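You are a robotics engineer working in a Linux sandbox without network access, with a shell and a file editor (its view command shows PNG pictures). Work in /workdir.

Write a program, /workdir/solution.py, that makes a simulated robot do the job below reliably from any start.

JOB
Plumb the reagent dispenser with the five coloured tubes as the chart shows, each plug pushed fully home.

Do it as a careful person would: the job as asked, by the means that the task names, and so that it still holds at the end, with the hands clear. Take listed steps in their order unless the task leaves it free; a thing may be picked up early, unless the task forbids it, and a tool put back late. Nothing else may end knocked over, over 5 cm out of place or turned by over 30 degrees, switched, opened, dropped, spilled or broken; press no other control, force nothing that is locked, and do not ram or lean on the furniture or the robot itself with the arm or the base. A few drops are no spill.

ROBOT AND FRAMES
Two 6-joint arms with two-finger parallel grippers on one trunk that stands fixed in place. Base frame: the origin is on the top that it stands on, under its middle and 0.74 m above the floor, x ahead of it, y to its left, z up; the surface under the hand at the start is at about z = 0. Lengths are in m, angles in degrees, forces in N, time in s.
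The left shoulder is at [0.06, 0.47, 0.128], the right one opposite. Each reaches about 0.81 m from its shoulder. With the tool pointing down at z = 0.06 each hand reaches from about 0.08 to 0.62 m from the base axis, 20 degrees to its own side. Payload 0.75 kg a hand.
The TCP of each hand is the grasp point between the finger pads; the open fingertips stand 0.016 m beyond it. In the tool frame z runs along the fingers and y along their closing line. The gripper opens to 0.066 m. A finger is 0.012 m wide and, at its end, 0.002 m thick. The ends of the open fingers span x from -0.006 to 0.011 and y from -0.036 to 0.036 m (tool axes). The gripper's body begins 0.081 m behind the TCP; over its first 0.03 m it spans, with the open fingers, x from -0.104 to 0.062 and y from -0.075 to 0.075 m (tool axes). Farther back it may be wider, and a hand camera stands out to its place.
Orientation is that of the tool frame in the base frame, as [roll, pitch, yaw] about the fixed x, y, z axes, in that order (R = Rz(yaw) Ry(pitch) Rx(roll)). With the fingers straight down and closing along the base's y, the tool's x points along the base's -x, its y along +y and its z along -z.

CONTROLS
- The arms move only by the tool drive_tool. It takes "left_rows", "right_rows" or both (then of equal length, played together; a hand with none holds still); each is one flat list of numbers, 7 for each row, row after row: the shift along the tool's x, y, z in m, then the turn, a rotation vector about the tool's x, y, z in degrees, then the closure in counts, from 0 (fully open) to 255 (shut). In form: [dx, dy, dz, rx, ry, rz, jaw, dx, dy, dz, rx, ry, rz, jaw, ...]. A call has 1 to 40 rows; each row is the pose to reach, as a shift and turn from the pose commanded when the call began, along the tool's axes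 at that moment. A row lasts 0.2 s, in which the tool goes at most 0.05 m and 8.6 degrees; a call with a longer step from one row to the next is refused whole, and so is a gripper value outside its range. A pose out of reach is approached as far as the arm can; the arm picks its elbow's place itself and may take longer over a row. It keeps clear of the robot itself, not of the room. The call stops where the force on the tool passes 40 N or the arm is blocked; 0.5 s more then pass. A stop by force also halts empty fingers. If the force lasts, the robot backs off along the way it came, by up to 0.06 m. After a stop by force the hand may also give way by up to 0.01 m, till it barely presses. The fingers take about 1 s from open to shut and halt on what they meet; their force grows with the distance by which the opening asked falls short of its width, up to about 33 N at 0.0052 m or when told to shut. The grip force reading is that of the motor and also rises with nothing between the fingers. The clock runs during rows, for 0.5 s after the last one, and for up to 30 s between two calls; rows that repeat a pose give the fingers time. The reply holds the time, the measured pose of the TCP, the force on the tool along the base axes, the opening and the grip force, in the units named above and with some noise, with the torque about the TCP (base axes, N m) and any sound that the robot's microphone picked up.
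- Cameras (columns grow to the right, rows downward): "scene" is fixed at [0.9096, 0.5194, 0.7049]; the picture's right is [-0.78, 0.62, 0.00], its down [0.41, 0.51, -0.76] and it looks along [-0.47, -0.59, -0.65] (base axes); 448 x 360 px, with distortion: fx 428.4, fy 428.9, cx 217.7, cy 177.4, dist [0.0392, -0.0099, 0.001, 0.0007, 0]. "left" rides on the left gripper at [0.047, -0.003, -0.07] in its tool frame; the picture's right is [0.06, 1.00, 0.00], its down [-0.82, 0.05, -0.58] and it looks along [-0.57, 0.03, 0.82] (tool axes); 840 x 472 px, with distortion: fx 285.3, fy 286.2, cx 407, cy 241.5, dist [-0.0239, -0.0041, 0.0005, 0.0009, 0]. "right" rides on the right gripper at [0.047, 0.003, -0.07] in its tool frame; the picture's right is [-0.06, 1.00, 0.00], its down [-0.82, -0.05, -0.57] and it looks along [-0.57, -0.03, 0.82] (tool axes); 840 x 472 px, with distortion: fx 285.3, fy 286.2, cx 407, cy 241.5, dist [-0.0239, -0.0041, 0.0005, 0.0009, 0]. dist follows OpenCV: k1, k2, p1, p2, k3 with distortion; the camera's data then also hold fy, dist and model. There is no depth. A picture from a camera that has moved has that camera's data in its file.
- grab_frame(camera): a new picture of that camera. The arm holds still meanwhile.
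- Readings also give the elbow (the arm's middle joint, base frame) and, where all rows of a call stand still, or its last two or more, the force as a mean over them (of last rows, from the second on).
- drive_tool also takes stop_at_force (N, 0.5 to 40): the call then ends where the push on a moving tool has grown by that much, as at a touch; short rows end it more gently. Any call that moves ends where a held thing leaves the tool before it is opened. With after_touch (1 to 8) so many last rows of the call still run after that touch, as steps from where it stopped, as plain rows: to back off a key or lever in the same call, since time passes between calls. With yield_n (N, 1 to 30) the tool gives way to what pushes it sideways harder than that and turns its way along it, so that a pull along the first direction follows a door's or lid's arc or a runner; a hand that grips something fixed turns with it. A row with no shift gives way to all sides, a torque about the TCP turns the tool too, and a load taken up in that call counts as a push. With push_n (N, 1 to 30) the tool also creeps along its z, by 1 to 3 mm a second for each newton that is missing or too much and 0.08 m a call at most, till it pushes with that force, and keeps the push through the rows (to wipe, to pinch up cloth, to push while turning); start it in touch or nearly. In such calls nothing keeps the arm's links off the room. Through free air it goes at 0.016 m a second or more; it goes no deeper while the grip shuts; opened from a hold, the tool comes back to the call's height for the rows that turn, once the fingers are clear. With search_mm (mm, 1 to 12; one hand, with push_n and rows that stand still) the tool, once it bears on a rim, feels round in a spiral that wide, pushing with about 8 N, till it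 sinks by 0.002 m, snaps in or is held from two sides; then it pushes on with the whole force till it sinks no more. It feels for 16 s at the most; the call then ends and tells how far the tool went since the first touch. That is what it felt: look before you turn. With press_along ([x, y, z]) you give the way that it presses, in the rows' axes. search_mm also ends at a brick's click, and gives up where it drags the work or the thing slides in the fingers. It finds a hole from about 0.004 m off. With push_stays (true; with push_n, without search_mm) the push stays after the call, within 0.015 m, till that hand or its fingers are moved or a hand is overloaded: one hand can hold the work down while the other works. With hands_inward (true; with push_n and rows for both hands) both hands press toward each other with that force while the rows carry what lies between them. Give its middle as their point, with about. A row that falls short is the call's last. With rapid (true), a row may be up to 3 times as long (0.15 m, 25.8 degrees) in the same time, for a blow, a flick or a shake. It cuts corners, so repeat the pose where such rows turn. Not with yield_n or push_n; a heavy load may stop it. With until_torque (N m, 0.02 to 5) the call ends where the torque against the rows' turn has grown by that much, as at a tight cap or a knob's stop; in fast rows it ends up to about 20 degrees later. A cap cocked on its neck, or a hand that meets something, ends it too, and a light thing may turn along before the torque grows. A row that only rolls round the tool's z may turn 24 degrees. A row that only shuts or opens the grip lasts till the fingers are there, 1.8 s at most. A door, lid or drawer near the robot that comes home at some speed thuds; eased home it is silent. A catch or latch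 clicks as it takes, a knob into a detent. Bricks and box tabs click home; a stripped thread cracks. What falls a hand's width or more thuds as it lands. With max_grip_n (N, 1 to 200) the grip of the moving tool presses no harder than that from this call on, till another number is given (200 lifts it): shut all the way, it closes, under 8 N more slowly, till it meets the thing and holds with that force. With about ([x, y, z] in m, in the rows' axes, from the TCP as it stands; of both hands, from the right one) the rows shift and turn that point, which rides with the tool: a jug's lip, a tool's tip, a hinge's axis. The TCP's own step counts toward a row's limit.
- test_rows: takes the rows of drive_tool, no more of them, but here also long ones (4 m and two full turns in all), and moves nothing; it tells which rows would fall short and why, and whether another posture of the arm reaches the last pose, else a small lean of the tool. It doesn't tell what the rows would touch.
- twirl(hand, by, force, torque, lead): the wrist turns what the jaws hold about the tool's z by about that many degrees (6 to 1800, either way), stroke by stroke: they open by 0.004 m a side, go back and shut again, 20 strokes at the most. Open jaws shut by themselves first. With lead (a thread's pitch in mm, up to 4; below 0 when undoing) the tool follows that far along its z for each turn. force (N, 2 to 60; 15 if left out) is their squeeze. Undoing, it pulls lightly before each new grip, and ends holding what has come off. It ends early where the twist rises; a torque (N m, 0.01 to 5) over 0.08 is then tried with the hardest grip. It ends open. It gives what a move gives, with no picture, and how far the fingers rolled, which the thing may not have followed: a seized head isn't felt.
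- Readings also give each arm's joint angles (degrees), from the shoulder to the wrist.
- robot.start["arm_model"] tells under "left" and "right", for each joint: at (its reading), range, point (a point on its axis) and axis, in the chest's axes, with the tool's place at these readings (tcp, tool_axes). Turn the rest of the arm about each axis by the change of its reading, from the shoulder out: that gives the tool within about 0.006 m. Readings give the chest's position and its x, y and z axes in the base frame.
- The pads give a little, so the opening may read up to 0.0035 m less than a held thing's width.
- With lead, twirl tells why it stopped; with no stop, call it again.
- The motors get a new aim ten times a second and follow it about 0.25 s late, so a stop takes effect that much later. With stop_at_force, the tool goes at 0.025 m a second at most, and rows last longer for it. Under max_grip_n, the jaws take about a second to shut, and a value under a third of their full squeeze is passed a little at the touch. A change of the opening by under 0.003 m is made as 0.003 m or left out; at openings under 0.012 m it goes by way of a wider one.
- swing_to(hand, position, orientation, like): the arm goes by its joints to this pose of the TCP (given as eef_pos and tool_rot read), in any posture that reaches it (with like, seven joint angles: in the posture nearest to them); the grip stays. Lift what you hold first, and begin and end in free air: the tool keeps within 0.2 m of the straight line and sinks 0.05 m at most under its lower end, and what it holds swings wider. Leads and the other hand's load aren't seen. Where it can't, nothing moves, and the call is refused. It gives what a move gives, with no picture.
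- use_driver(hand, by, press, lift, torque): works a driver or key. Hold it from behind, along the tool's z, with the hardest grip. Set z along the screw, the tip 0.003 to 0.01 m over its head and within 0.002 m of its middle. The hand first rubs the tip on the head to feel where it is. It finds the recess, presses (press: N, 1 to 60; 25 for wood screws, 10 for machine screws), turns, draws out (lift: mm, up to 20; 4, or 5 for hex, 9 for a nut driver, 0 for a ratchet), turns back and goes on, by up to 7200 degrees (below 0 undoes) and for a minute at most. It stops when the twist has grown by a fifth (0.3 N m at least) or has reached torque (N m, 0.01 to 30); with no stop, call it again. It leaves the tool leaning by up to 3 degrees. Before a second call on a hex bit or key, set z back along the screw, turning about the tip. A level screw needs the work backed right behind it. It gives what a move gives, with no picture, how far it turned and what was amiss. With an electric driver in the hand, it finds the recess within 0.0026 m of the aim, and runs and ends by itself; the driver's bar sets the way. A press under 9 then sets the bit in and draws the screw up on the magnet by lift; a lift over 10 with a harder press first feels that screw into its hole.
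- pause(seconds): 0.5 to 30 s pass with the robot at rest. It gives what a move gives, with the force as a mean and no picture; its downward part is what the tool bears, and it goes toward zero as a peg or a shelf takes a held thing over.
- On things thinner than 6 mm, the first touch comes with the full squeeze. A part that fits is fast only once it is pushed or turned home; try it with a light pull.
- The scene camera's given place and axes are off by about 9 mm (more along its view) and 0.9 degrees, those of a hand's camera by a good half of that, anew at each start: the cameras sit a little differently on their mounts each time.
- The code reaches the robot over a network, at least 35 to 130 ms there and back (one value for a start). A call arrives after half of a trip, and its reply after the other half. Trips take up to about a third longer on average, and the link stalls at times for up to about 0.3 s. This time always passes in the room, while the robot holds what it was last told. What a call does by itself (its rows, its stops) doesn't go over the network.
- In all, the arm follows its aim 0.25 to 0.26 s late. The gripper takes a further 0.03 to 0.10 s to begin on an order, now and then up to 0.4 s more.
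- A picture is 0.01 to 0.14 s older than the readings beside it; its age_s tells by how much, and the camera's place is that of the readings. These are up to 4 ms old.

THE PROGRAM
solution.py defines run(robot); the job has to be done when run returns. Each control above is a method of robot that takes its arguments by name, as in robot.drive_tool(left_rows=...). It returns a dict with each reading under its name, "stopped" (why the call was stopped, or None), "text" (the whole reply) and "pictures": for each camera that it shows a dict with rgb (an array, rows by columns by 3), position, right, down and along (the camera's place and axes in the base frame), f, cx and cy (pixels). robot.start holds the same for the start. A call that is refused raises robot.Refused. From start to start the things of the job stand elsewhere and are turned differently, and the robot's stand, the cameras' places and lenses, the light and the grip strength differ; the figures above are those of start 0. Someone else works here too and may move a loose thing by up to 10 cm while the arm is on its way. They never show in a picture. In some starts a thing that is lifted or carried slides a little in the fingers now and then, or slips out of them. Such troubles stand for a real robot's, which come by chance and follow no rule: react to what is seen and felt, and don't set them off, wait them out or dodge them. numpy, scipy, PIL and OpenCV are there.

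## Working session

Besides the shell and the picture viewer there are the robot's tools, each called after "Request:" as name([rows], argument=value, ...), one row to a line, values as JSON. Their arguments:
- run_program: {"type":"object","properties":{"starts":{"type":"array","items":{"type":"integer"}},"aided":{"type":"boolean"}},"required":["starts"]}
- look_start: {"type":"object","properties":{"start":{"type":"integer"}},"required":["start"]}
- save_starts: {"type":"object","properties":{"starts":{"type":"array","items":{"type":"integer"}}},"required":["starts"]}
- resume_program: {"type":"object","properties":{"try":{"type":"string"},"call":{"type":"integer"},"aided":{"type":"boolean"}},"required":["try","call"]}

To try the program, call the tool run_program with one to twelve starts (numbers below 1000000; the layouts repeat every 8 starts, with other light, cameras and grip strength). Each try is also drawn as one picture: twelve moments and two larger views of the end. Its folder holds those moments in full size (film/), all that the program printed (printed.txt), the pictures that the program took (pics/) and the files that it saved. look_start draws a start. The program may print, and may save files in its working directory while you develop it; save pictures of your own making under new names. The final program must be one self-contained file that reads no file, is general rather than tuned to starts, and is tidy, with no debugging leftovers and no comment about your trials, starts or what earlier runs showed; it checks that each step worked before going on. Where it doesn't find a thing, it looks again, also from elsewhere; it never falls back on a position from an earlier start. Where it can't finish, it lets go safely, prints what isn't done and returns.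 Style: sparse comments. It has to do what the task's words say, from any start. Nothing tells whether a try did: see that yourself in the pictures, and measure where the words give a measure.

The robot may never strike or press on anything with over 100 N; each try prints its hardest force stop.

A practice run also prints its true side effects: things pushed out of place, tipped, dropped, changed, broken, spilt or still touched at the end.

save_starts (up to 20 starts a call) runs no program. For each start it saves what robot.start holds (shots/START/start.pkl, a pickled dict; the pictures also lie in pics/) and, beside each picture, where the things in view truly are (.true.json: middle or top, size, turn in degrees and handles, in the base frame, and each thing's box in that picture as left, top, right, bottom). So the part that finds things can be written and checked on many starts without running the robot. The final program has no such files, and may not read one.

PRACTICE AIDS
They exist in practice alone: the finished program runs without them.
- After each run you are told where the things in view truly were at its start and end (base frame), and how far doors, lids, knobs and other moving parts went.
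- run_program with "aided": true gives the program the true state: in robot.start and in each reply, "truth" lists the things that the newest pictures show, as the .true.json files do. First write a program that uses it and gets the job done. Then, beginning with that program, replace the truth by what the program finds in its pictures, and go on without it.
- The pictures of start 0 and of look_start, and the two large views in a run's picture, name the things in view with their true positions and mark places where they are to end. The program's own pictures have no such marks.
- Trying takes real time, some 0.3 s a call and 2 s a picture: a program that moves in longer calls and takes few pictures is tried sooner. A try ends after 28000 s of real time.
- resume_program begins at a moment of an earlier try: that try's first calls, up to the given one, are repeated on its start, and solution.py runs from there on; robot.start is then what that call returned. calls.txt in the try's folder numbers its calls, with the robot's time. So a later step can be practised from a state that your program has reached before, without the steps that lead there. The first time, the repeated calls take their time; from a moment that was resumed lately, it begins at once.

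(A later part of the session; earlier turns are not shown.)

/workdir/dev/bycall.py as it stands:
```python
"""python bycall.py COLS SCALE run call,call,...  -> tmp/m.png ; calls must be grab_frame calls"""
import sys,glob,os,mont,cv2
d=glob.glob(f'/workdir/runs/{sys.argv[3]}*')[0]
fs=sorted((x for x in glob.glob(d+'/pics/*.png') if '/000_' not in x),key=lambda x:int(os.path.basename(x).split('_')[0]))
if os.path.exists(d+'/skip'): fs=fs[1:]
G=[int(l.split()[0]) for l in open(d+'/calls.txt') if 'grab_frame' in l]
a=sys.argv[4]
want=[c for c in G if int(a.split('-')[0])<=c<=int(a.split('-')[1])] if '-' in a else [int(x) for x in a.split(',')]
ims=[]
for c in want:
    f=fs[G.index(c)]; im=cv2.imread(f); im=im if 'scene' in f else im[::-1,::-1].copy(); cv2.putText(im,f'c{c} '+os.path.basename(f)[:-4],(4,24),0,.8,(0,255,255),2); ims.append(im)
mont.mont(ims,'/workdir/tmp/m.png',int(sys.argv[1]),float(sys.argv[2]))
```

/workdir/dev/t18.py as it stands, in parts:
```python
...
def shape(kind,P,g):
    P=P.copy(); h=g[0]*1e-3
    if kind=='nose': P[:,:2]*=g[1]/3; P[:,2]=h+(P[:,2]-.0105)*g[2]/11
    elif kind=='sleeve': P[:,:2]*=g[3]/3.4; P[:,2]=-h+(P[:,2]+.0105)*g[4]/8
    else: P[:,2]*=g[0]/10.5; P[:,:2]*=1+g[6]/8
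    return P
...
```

```bash
cd /workdir/dev; python k42.py 069_start127 left 630 "nozzle" .066 | tail -n +3; cp ../tmp/m.png ../tmp/m1.png; python k42.py 067_start121 right 800 "bottle B,bottle C" .066 | tail -n +3; python - <<'E'
import cv2,numpy as np
a,b=cv2.imread('/workdir/tmp/m1.png'),cv2.imread('/workdir/tmp/m.png'); w=max(a.shape[1],b.shape[1])
cv2.imwrite('/workdir/tmp/m1.png',cv2.resize(np.vstack([cv2.copyMakeBorder(x,0,0,0,w-x.shape[1],0) for x in (a,b)]),None,fx=.7,fy=.7))
E
grep -n "swing_to" ../runs/069_start125/calls.txt | tr '\n' ';'
```

```text
669 nozzle 18 0.53 [ 0.8  0.9  1.   0.1  0.2 -0.1] d13 e24 hd-165 0.3
803 bottle B 42 0.86 [ 0.8 -1.9 -1.  -0.1  0.4  0. ] d12 e18 hd167 0.4
803 bottle C 37 0.71 [ 0.9 -1.7 -1.1 -0.1  0.4  0. ] d13 e18 hd-160 0.5
841 bottle B 43 0.86 [ 1.7 -1.2 -0.2 -0.2 -0.1 -0.2] d15 e20 hd-178 0.4
841 bottle C 39 0.78 [ 1.5 -0.9 -0.6 -0.2 -0.1 -0.2] d17 e18 hd-152 -0.1
1:1 1.4 s swing_to;3:3 5.0 s swing_to;214:214 325.1 s swing_to;814:814 1214.3 s swing_to;840:840 1267.1 s swing_to;846:846 1280.3 s swing_to;852:852 1294.3 s swing_to;858:858 1306.5 s swing_to;
```

View /workdir/tmp/m1.png

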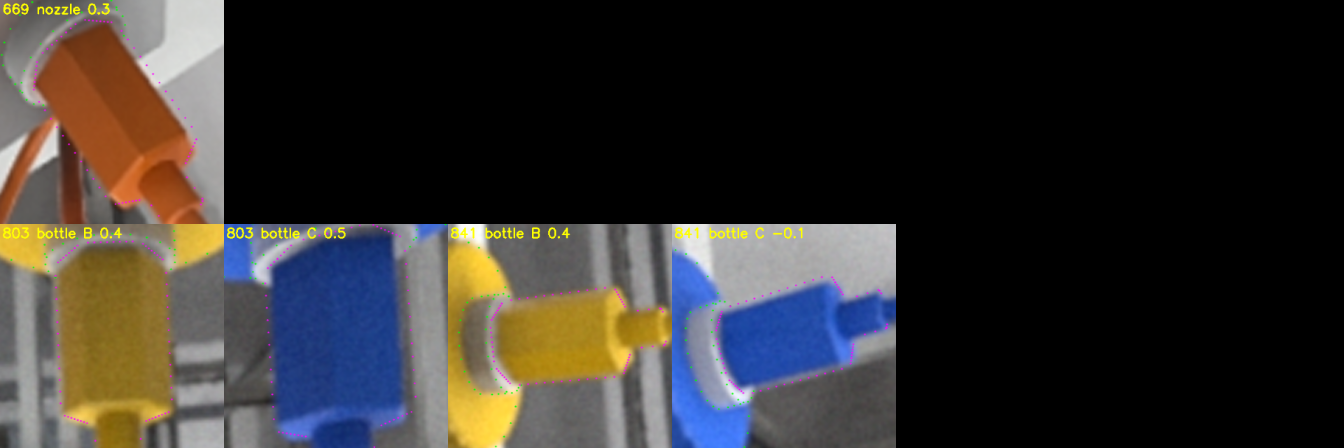

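```bash
cd /workdir/dev; python bycall.py 4 0.5 069_start125 790-875; sed -n '798,830p' ../runs/069_start125/calls.txt | sed 's/ s drive_tool//; s/ s grab_frame/G/' | tr '\n' ';'; cmp ../solution.py ../tmp/solution_v15.py && echo same
```

```text
798 1191.0G;799 1194.9;800 1196.3;801 1200.3;802 1200.4G;803 1201.8;804 1202.7;805 1203.5;806 1204.5;807 1205.9;808 1207.1;809 1208.3;810 1209.5;811 1210.7;812 1211.9;813 1213.3;814 1214.3 s swing_to;815 1215.3;816 1216.5;817 1216.5G;818 1217.7;819 1218.7;820 1219.7;821 1220.7;822 1221.7;823 1228.3;824 1231.9;825 1233.5;826 1233.6G;827 1237.5;828 1240.4;829 1240.4G;830 1243.1;same
```

View /workdir/tmp/m.png

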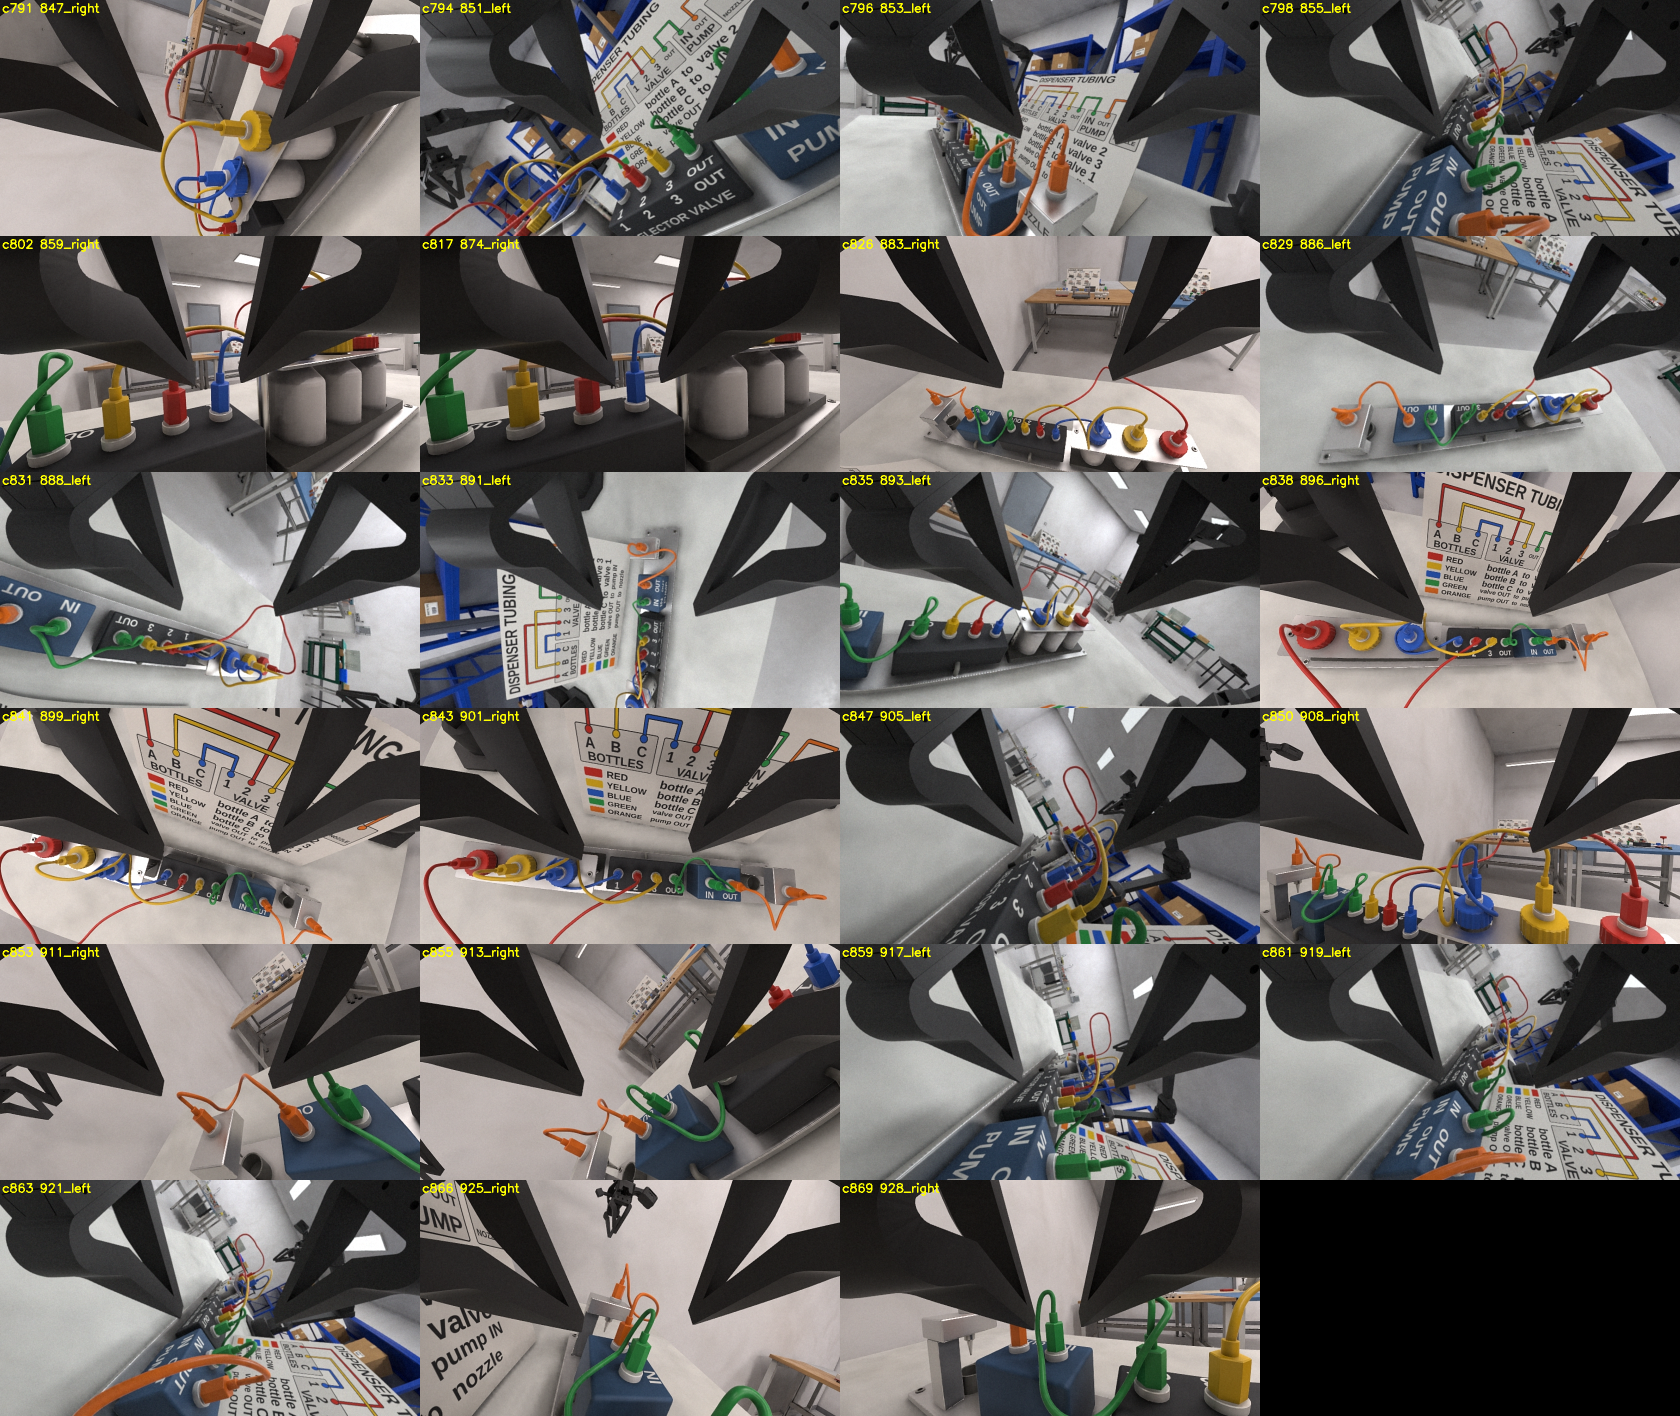

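Request:
run_program(starts=[132,133,134,135,136,137,138])

```text
start 132: the program ran to its end; ended at 953 s after 671 calls; force stops 0; side effects: none; picture: runs/071_start132/film.png
truly, at the start (base frame, m): red tube middle [0.474, -0.253, 0.003]; red plug middle [0.497, -0.131, 0.007], turned -85.0 degrees; red plug middle [0.461, -0.13, 0.007], turned -78.0 degrees; yellow tube middle [0.49, 0.08, 0.003]; yellow plug middle [0.503, -0.041, 0.007], turned -94.0 degrees; yellow plug middle [0.468, -0.031, 0.007], turned -122.0 degrees; blue tube middle [0.532, 0.146, 0.003]; blue plug middle [0.56, 0.062, 0.007], turned -80.0 degrees; blue plug middle [0.524, 0.058, 0.007], turned -81.0 degrees; green tube middle [0.57, 0.021, 0.003]; green plug middle [0.6, -0.044, 0.007], turned -91.0 degrees; green plug middle [0.564, -0.044, 0.007], turned -174.0 degrees; orange tube middle [0.525, -0.28, 0.003]; orange plug middle [0.555, -0.197, 0.007], turned -93.0 degrees; orange plug middle [0.519, -0.191, 0.007], turned -94.0 degrees; tubing chart middle [0.205, -0.007, 0.133], turned 87.0 degrees
truly, at the end (base frame, m): red tube middle [0.424, -0.159, 0.168]; red plug middle [0.375, -0.293, 0.129], turned -94.0 degrees; red plug middle [0.375, -0.036, 0.07], turned -130.0 degrees; yellow tube middle [0.384, -0.103, 0.148]; yellow plug middle [0.375, -0.225, 0.129], turned -96.0 degrees; yellow plug middle [0.375, 0.0, 0.07], turned -114.0 degrees; blue tube middle [0.389, -0.089, 0.155]; blue plug middle [0.375, -0.072, 0.07], turned -90.0 degrees; blue plug middle [0.375, -0.156, 0.129], turned -46.0 degrees; green tube middle [0.38, 0.076, 0.092]; green plug middle [0.375, 0.102, 0.082], turned -60.0 degrees; green plug middle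 [0.375, 0.036, 0.07], turned -155.0 degrees; orange tube middle [0.4, 0.194, 0.117]; orange plug middle [0.375, 0.222, 0.116], turned -98.0 degrees; orange plug middle [0.375, 0.142, 0.082], turned -95.0 degrees; buffer bottle middle [0.375, -0.293, 0.064], turned 90.0 degrees
All five tubes are plumbed.

start 133: the program ran to its end; ended at 1221 s after 824 calls; force stops 0; side effects: none; picture: runs/071_start133/film.png
truly, at the start (base frame, m): red tube middle [0.478, -0.282, 0.003]; red plug middle [0.487, -0.158, 0.007], turned -74.0 degrees; red plug middle [0.451, -0.161, 0.007], turned -74.0 degrees; yellow tube middle [0.5, 0.025, 0.003]; yellow plug middle [0.508, -0.09, 0.007], turned -127.0 degrees; yellow plug middle [0.465, -0.093, 0.007], turned -97.0 degrees; blue tube middle [0.583, 0.234, 0.003]; blue plug middle [0.605, 0.148, 0.007], turned -84.0 degrees; blue plug middle [0.569, 0.146, 0.007], turned -83.0 degrees; green tube middle [0.575, 0.033, 0.003]; green plug middle [0.535, -0.049, 0.007], turned -123.0 degrees; green plug middle [0.49, 0.011, 0.007], turned 52.0 degrees; orange tube middle [0.566, -0.215, 0.003]; orange plug middle [0.58, -0.127, 0.007], turned -82.0 degrees; orange plug middle [0.544, -0.129, 0.007], turned -85.0 degrees; rinse bottle middle [0.375, -0.157, 0.064], turned 90.0 degrees
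truly, at the end (base frame, m): red tube middle [0.423, -0.162, 0.16]; red plug middle [0.375, -0.292, 0.129], turned -91.0 degrees; red plug middle [0.375, -0.036, 0.07], turned -149.0 degrees; yellow tube middle [0.362, -0.124, 0.14]; yellow plug middle [0.375, -0.225, 0.129], turned -90.0 degrees; yellow plug middle [0.375, 0.0, 0.07], turned -112.0 degrees; blue tube middle [0.397, -0.129, 0.122]; blue plug middle [0.375, -0.157, 0.129], turned -78.0 degrees; blue plug middle [0.375, -0.072, 0.07], turned -94.0 degrees; green tube middle [0.374, 0.076, 0.098]; green plug middle [0.375, 0.102, 0.082], turned -85.0 degrees; green plug middle [0.375, 0.036, 0.07], turned -149.0 degrees; orange tube middle [0.399, 0.194, 0.118]; orange plug middle [0.375, 0.222, 0.116], turned -90.0 degrees; orange plug middle [0.375, 0.142, 0.082], turned -95.0 degrees; buffer bottle middle [0.375, -0.292, 0.064], turned 90.0 degrees
green tube: the plug moves away from the hand
green tube: the fingers did not close on the plug
green tube: the plug in pump IN is not home
All five tubes are plumbed.

start 134: the program ran to its end; ended at 1111 s after 756 calls; force stops 0; side effects: none; picture: runs/071_start134/film.png
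truly, at the start (base frame, m): red tube middle [0.257, -0.205, 0.003]; red plug middle [0.249, -0.079, 0.007], turned -96.0 degrees; red plug middle [0.213, -0.093, 0.007], turned -87.0 degrees; yellow tube middle [0.263, 0.14, 0.003]; yellow plug middle [0.242, 0.024, 0.007], turned -66.0 degrees; yellow plug middle [0.209, 0.033, 0.007], turned -129.0 degrees; blue tube middle [0.329, 0.245, 0.004]; blue plug middle [0.32, 0.152, 0.007], turned -105.0 degrees; blue plug middle [0.262, 0.185, 0.011], turned 168.0 degrees; green tube middle [0.303, 0.082, 0.003]; green plug middle [0.32, 0.001, 0.007], turned -132.0 degrees; green plug middle [0.285, -0.001, 0.007], turned -91.0 degrees; orange tube middle [0.268, -0.218, 0.006]; orange plug middle [0.307, -0.14, 0.007], turned 83.0 degrees; orange plug middle [0.272, -0.128, 0.007], turned 77.0 degrees; rinse bottle middle [0.125, -0.107, 0.064], turned 90.0 degrees
truly, at the end (base frame, m): red tube middle [0.164, -0.107, 0.18]; red plug middle [0.126, -0.243, 0.129], turned -71.0 degrees; red plug middle [0.125, 0.013, 0.07], turned -122.0 degrees; yellow tube middle [0.157, -0.054, 0.189]; yellow plug middle [0.125, 0.05, 0.07], turned -180.0 degrees; yellow plug middle [0.125, -0.174, 0.129], turned 155.0 degrees; blue tube middle [0.145, -0.083, 0.122]; blue plug middle [0.125, -0.107, 0.129], turned -89.0 degrees; blue plug middle [0.125, -0.022, 0.07], turned -121.0 degrees; green tube middle [0.144, 0.112, 0.147]; green plug middle [0.125, 0.152, 0.082], turned -1.0 degrees; green plug middle [0.125, 0.086, 0.07], turned -29.0 degrees; orange tube middle [0.128, 0.217, 0.178]; orange plug middle [0.125, 0.193, 0.082], turned -76.0 degrees; orange plug middle [0.125, 0.271, 0.116], turned -126.0 degrees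; buffer bottle middle [0.126, -0.243, 0.064], turned 90.0 degrees
All five tubes are plumbed.

start 135: the program ran to its end; ended at 983 s after 663 calls; force stops 0; side effects: none; picture: runs/071_start135/film.png
truly, at the start (base frame, m): red tube middle [0.201, -0.162, 0.003]; red plug middle [0.239, -0.047, 0.007], turned -106.0 degrees; red plug middle [0.204, -0.037, 0.007], turned -100.0 degrees; yellow tube middle [0.258, 0.144, 0.003]; yellow plug middle [0.252, 0.024, 0.007], turned -100.0 degrees; yellow plug middle [0.217, 0.033, 0.007], turned -108.0 degrees; blue tube middle [0.296, 0.29, 0.003]; blue plug middle [0.344, 0.215, 0.007], turned -66.0 degrees; blue plug middle [0.31, 0.202, 0.007], turned -65.0 degrees; green tube middle [0.344, 0.052, 0.003]; green plug middle [0.333, -0.032, 0.007], turned -108.0 degrees; green plug middle [0.299, -0.019, 0.007], turned -99.0 degrees; orange tube middle [0.346, -0.198, 0.003]; orange plug middle [0.316, -0.114, 0.007], turned -50.0 degrees; orange plug middle [0.285, -0.133, 0.007], turned -55.0 degrees; rinse bottle middle [0.125, -0.107, 0.064], turned 90.0 degrees
truly, at the end (base frame, m): red tube middle [0.129, -0.1, 0.197]; red plug middle [0.126, -0.243, 0.129], turned -65.0 degrees; red plug middle [0.125, 0.014, 0.07], turned -121.0 degrees; yellow tube middle [0.129, -0.052, 0.199]; yellow plug middle [0.125, 0.05, 0.07], turned -179.0 degrees; yellow plug middle [0.126, -0.175, 0.129], turned -161.0 degrees; blue tube middle [0.139, -0.045, 0.172]; blue plug middle [0.125, -0.022, 0.07], turned -130.0 degrees; blue plug middle [0.125, -0.107, 0.129], turned -88.0 degrees; green tube middle [0.142, 0.122, 0.146]; green plug middle [0.125, 0.086, 0.07], turned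 -110.0 degrees; green plug middle [0.125, 0.152, 0.082], turned 5.0 degrees; orange tube middle [0.135, 0.216, 0.176]; orange plug middle [0.125, 0.192, 0.082], turned -70.0 degrees; orange plug middle [0.125, 0.272, 0.116], turned -136.0 degrees; buffer bottle middle [0.126, -0.243, 0.064], turned 90.0 degrees
All five tubes are plumbed.

start 136: the program ran to its end; ended at 1080 s after 726 calls; force stops 0; side effects: none; picture: runs/071_start136/film.png
truly, at the start (base frame, m): red tube middle [0.557, -0.225, 0.005]; red plug middle [0.486, -0.119, 0.008], turned -143.0 degrees; red plug middle [0.468, -0.147, 0.007], turned 134.0 degrees; yellow tube middle [0.462, 0.119, 0.003]; yellow plug middle [0.506, 0.009, 0.007], turned -62.0 degrees; yellow plug middle [0.471, 0.001, 0.007], turned -86.0 degrees; blue tube middle [0.563, 0.24, 0.003]; blue plug middle [0.581, 0.153, 0.007], turned -86.0 degrees; blue plug middle [0.545, 0.153, 0.007], turned -86.0 degrees; green tube middle [0.56, 0.034, 0.003]; green plug middle [0.587, -0.046, 0.007], turned -82.0 degrees; green plug middle [0.551, -0.049, 0.007], turned -72.0 degrees; orange tube middle [0.555, -0.241, 0.006]; orange plug middle [0.6, -0.163, 0.008], turned 153.0 degrees; orange plug middle [0.566, -0.154, 0.008], turned 158.0 degrees; dye bottle middle [0.375, -0.225, 0.064], turned 90.0 degrees
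truly, at the end (base frame, m): red tube middle [0.424, -0.166, 0.128]; red plug middle [0.376, -0.293, 0.129], turned -60.0 degrees; red plug middle [0.375, -0.036, 0.07], turned -133.0 degrees; yellow tube middle [0.397, -0.122, 0.13]; yellow plug middle [0.375, -0.225, 0.129], turned -122.0 degrees; yellow plug middle [0.375, 0.0, 0.07], turned -116.0 degrees; blue tube middle [0.385, -0.093, 0.169]; blue plug middle [0.375, -0.072, 0.07], turned -90.0 degrees; blue plug middle [0.375, -0.157, 0.129], turned -46.0 degrees; green tube middle [0.394, 0.069, 0.148]; green plug middle [0.375, 0.102, 0.082], turned 30.0 degrees; green plug middle [0.375, 0.036, 0.07], turned 33.0 degrees; orange tube middle [0.405, 0.187, 0.128]; orange plug middle [0.375, 0.222, 0.116], turned -70.0 degrees; orange plug middle [0.375, 0.142, 0.082], turned -21.0 degrees; buffer bottle middle [0.376, -0.293, 0.064], turned 90.0 degrees
All five tubes are plumbed.

start 137: the program ran to its end; ended at 975 s after 682 calls; force stops 0; side effects: none; picture: runs/071_start137/film.png
truly, at the start (base frame, m): red tube middle [0.206, -0.223, 0.004]; red plug middle [0.25, -0.11, 0.007], turned -17.0 degrees; red plug middle [0.219, -0.098, 0.007], turned -13.0 degrees; yellow tube middle [0.262, 0.153, 0.003]; yellow plug middle [0.252, 0.033, 0.007], turned -48.0 degrees; yellow plug middle [0.219, 0.048, 0.007], turned -128.0 degrees; blue tube middle [0.327, 0.29, 0.003]; blue plug middle [0.333, 0.202, 0.007], turned -93.0 degrees; blue plug middle [0.298, 0.207, 0.007], turned -144.0 degrees; green tube middle [0.268, 0.033, 0.003]; green plug middle [0.243, -0.032, 0.007], turned -37.0 degrees; green plug middle [0.207, -0.025, 0.007], turned -123.0 degrees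; orange tube middle [0.279, -0.289, 0.003]; orange plug middle [0.322, -0.211, 0.007], turned -96.0 degrees; orange plug middle [0.296, -0.204, 0.007], turned -120.0 degrees; rinse bottle middle [0.125, -0.107, 0.064], turned 90.0 degrees
truly, at the end (base frame, m): red tube middle [0.165, -0.103, 0.168]; red plug middle [0.125, -0.243, 0.129], turned -76.0 degrees; red plug middle [0.125, 0.014, 0.07], turned -116.0 degrees; yellow tube middle [0.171, -0.062, 0.164]; yellow plug middle [0.125, 0.05, 0.07], turned 170.0 degrees; yellow plug middle [0.125, -0.175, 0.129], turned -99.0 degrees; blue tube middle [0.134, -0.045, 0.174]; blue plug middle [0.125, -0.022, 0.07], turned -129.0 degrees; blue plug middle [0.125, -0.107, 0.129], turned -85.0 degrees; green tube middle [0.152, 0.101, 0.129]; green plug middle [0.125, 0.086, 0.07], turned -137.0 degrees; green plug middle [0.125, 0.152, 0.082], turned 6.0 degrees; orange tube middle [0.132, 0.216, 0.177]; orange plug middle [0.125, 0.192, 0.082], turned -70.0 degrees; orange plug middle [0.125, 0.272, 0.116], turned -135.0 degrees; buffer bottle middle [0.125, -0.243, 0.064], turned 90.0 degrees
All five tubes are plumbed.

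start 138: the program ran to its end; ended at 1032 s after 708 calls; force stops 0; side effects: none; picture: runs/071_start138/film.png
truly, at the start (base frame, m): red tube middle [0.478, -0.254, 0.003]; red plug middle [0.501, -0.132, 0.007], turned -81.0 degrees; red plug middle [0.465, -0.131, 0.007], turned -81.0 degrees; yellow tube middle [0.48, 0.136, 0.003]; yellow plug middle [0.51, 0.022, 0.007], turned -68.0 degrees; yellow plug middle [0.475, 0.018, 0.007], turned -93.0 degrees; blue tube middle [0.556, 0.274, 0.003]; blue plug middle [0.562, 0.186, 0.007], turned -94.0 degrees; blue plug middle [0.527, 0.191, 0.007], turned -94.0 degrees; green tube middle [0.584, -0.021, 0.003]; green plug middle [0.574, -0.105, 0.007], turned -107.0 degrees; green plug middle [0.54, -0.093, 0.007], turned -98.0 degrees; orange tube middle [0.604, -0.29, 0.003]; orange plug middle [0.592, -0.202, 0.007], turned -63.0 degrees; orange plug middle [0.558, -0.214, 0.007], turned -67.0 degrees; rinse bottle middle [0.375, -0.157, 0.064], turned 90.0 degrees
truly, at the end (base frame, m): red tube middle [0.419, -0.164, 0.163]; red plug middle [0.375, -0.293, 0.129], turned -101.0 degrees; red plug middle [0.375, -0.037, 0.07], turned -135.0 degrees; yellow tube middle [0.419, -0.108, 0.171]; yellow plug middle [0.375, 0.0, 0.07], turned -136.0 degrees; yellow plug middle [0.375, -0.225, 0.129], turned -115.0 degrees; blue tube middle [0.397, -0.128, 0.12]; blue plug middle [0.375, -0.157, 0.129], turned -75.0 degrees; blue plug middle [0.375, -0.072, 0.07], turned -92.0 degrees; green tube middle [0.392, 0.064, 0.148]; green plug middle [0.375, 0.102, 0.082], turned 30.0 degrees; green plug middle [0.375, 0.036, 0.07], turned 7.0 degrees; orange tube middle [0.4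, 0.193, 0.118]; orange plug middle [0.375, 0.222, 0.116], turned -95.0 degrees; orange plug middle [0.375, 0.142, 0.082], turned -99.0 degrees; buffer bottle middle [0.375, -0.293, 0.064], turned 90.0 degrees
All five tubes are plumbed.
```

```bash
cd /workdir; cmp solution.py runs/071_start138/solution.py && cmp solution.py runs/069_start125/solution.py && echo "tested file is the current one"; head -22 solution.py; grep -n -i "open(\|pickle\|truth\|imread\|np.load\|start [0-9]\|trial\|debug" solution.py; grep -c "#" solution.py; cat runs/069_start*/printed.txt runs/071_start*/printed.txt | sed 's/^[a-z]* tube: //' | sort | uniq -c
```

```text
tested file is the current one
"""Plumbs the reagent dispenser: five tubes, ten plugs, each pushed home and checked by eye."""
import collections
import contextlib
import copy
import functools
import itertools

import cv2
import numpy as np
from scipy import ndimage
from scipy.optimize import least_squares
from scipy.spatial.distance import cdist
from scipy.spatial.transform import Rotation

UP = np.array([0.0, 0.0, 1.0])
SIDES = ("left", "right")


# ---------------------------------------------------------------- geometry

def unit(v):
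    v = np.asarray(v, float)
659:    """How well the marks match at these pixels (name: array of trials x marks x 2); unseen marks count as neutral."""
677:        trials = centre + np.c_[g["x"], g["y"], g["yaw"]]
678:        shifts, back = trials[:, None] * [1, 1, 0], np.swapaxes(rz(trials[:, 2]), 1, 2)
681:        centre = trials[np.argmax(score)]
772:              key=lambda trial: trial.match)
1437:        for trial in drafts():
1438:            trial = trial[np.r_[True, ~(np.abs(np.diff(trial, axis=0)).max((1, 2)) < 1e-6)]] if np.ptp(ends, axis=0).max() > 0.01 else trial
1439:            if (found := faults(trial)) < best:
1440:                best, corners = found, trial
1449:            trial = corners + bump[:, None, None] * push * (self.random.random(push.shape) < 0.4)
1450:            if (found := faults(trial)) < best:
1451:                best, corners = found, trial
24
     14 All five tubes are plumbed.
      1 the fingers did not close on the plug
      1 the plug in bottle B is not home
      2 the plug in pump IN is not home
      1 the plug in valve 2 is not home
      3 the plug moves away from the hand
```

View /workdir/runs/071_start137/film.png

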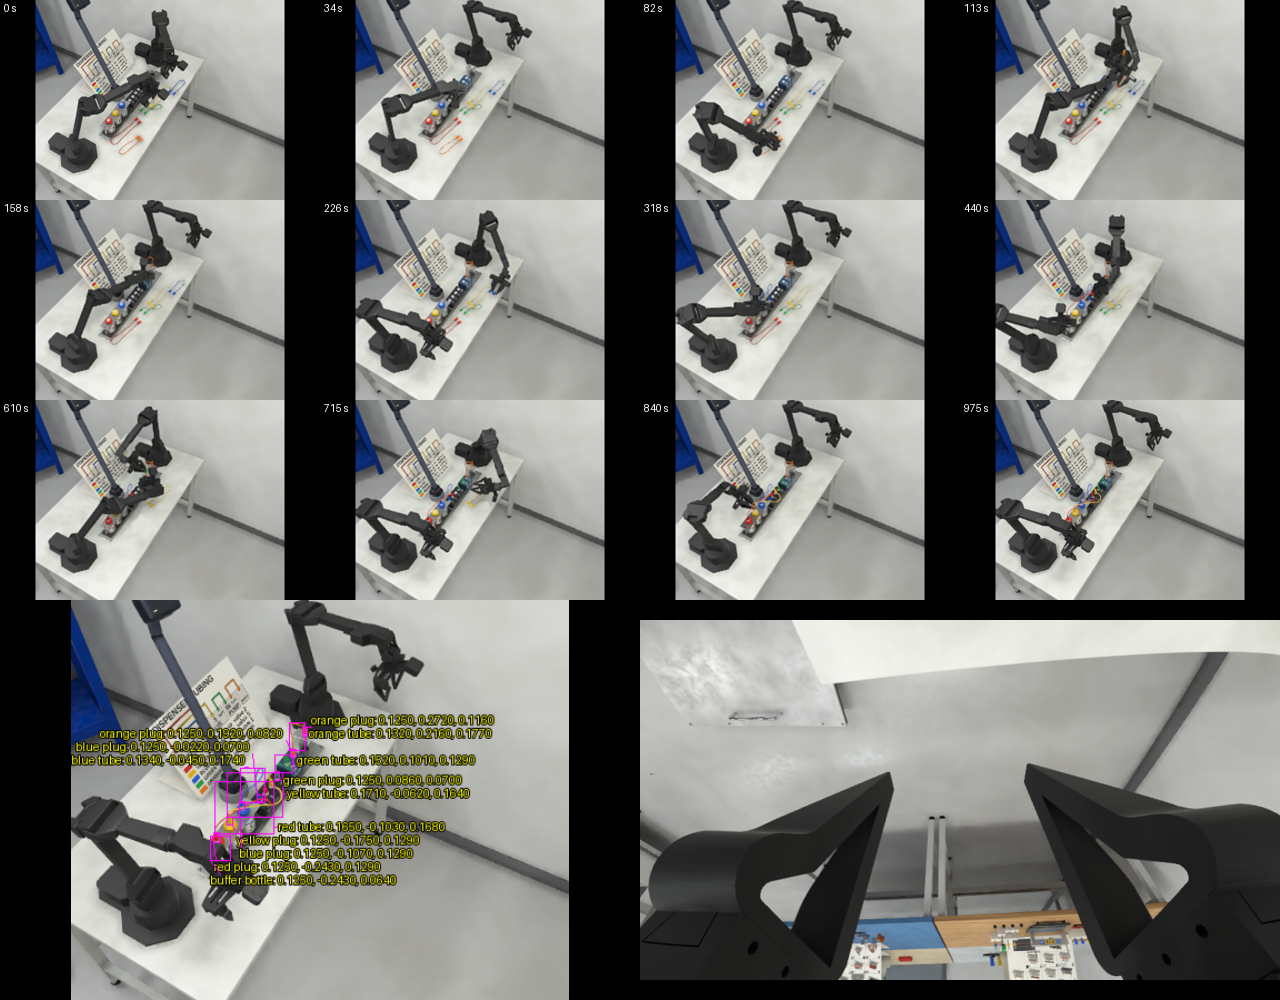

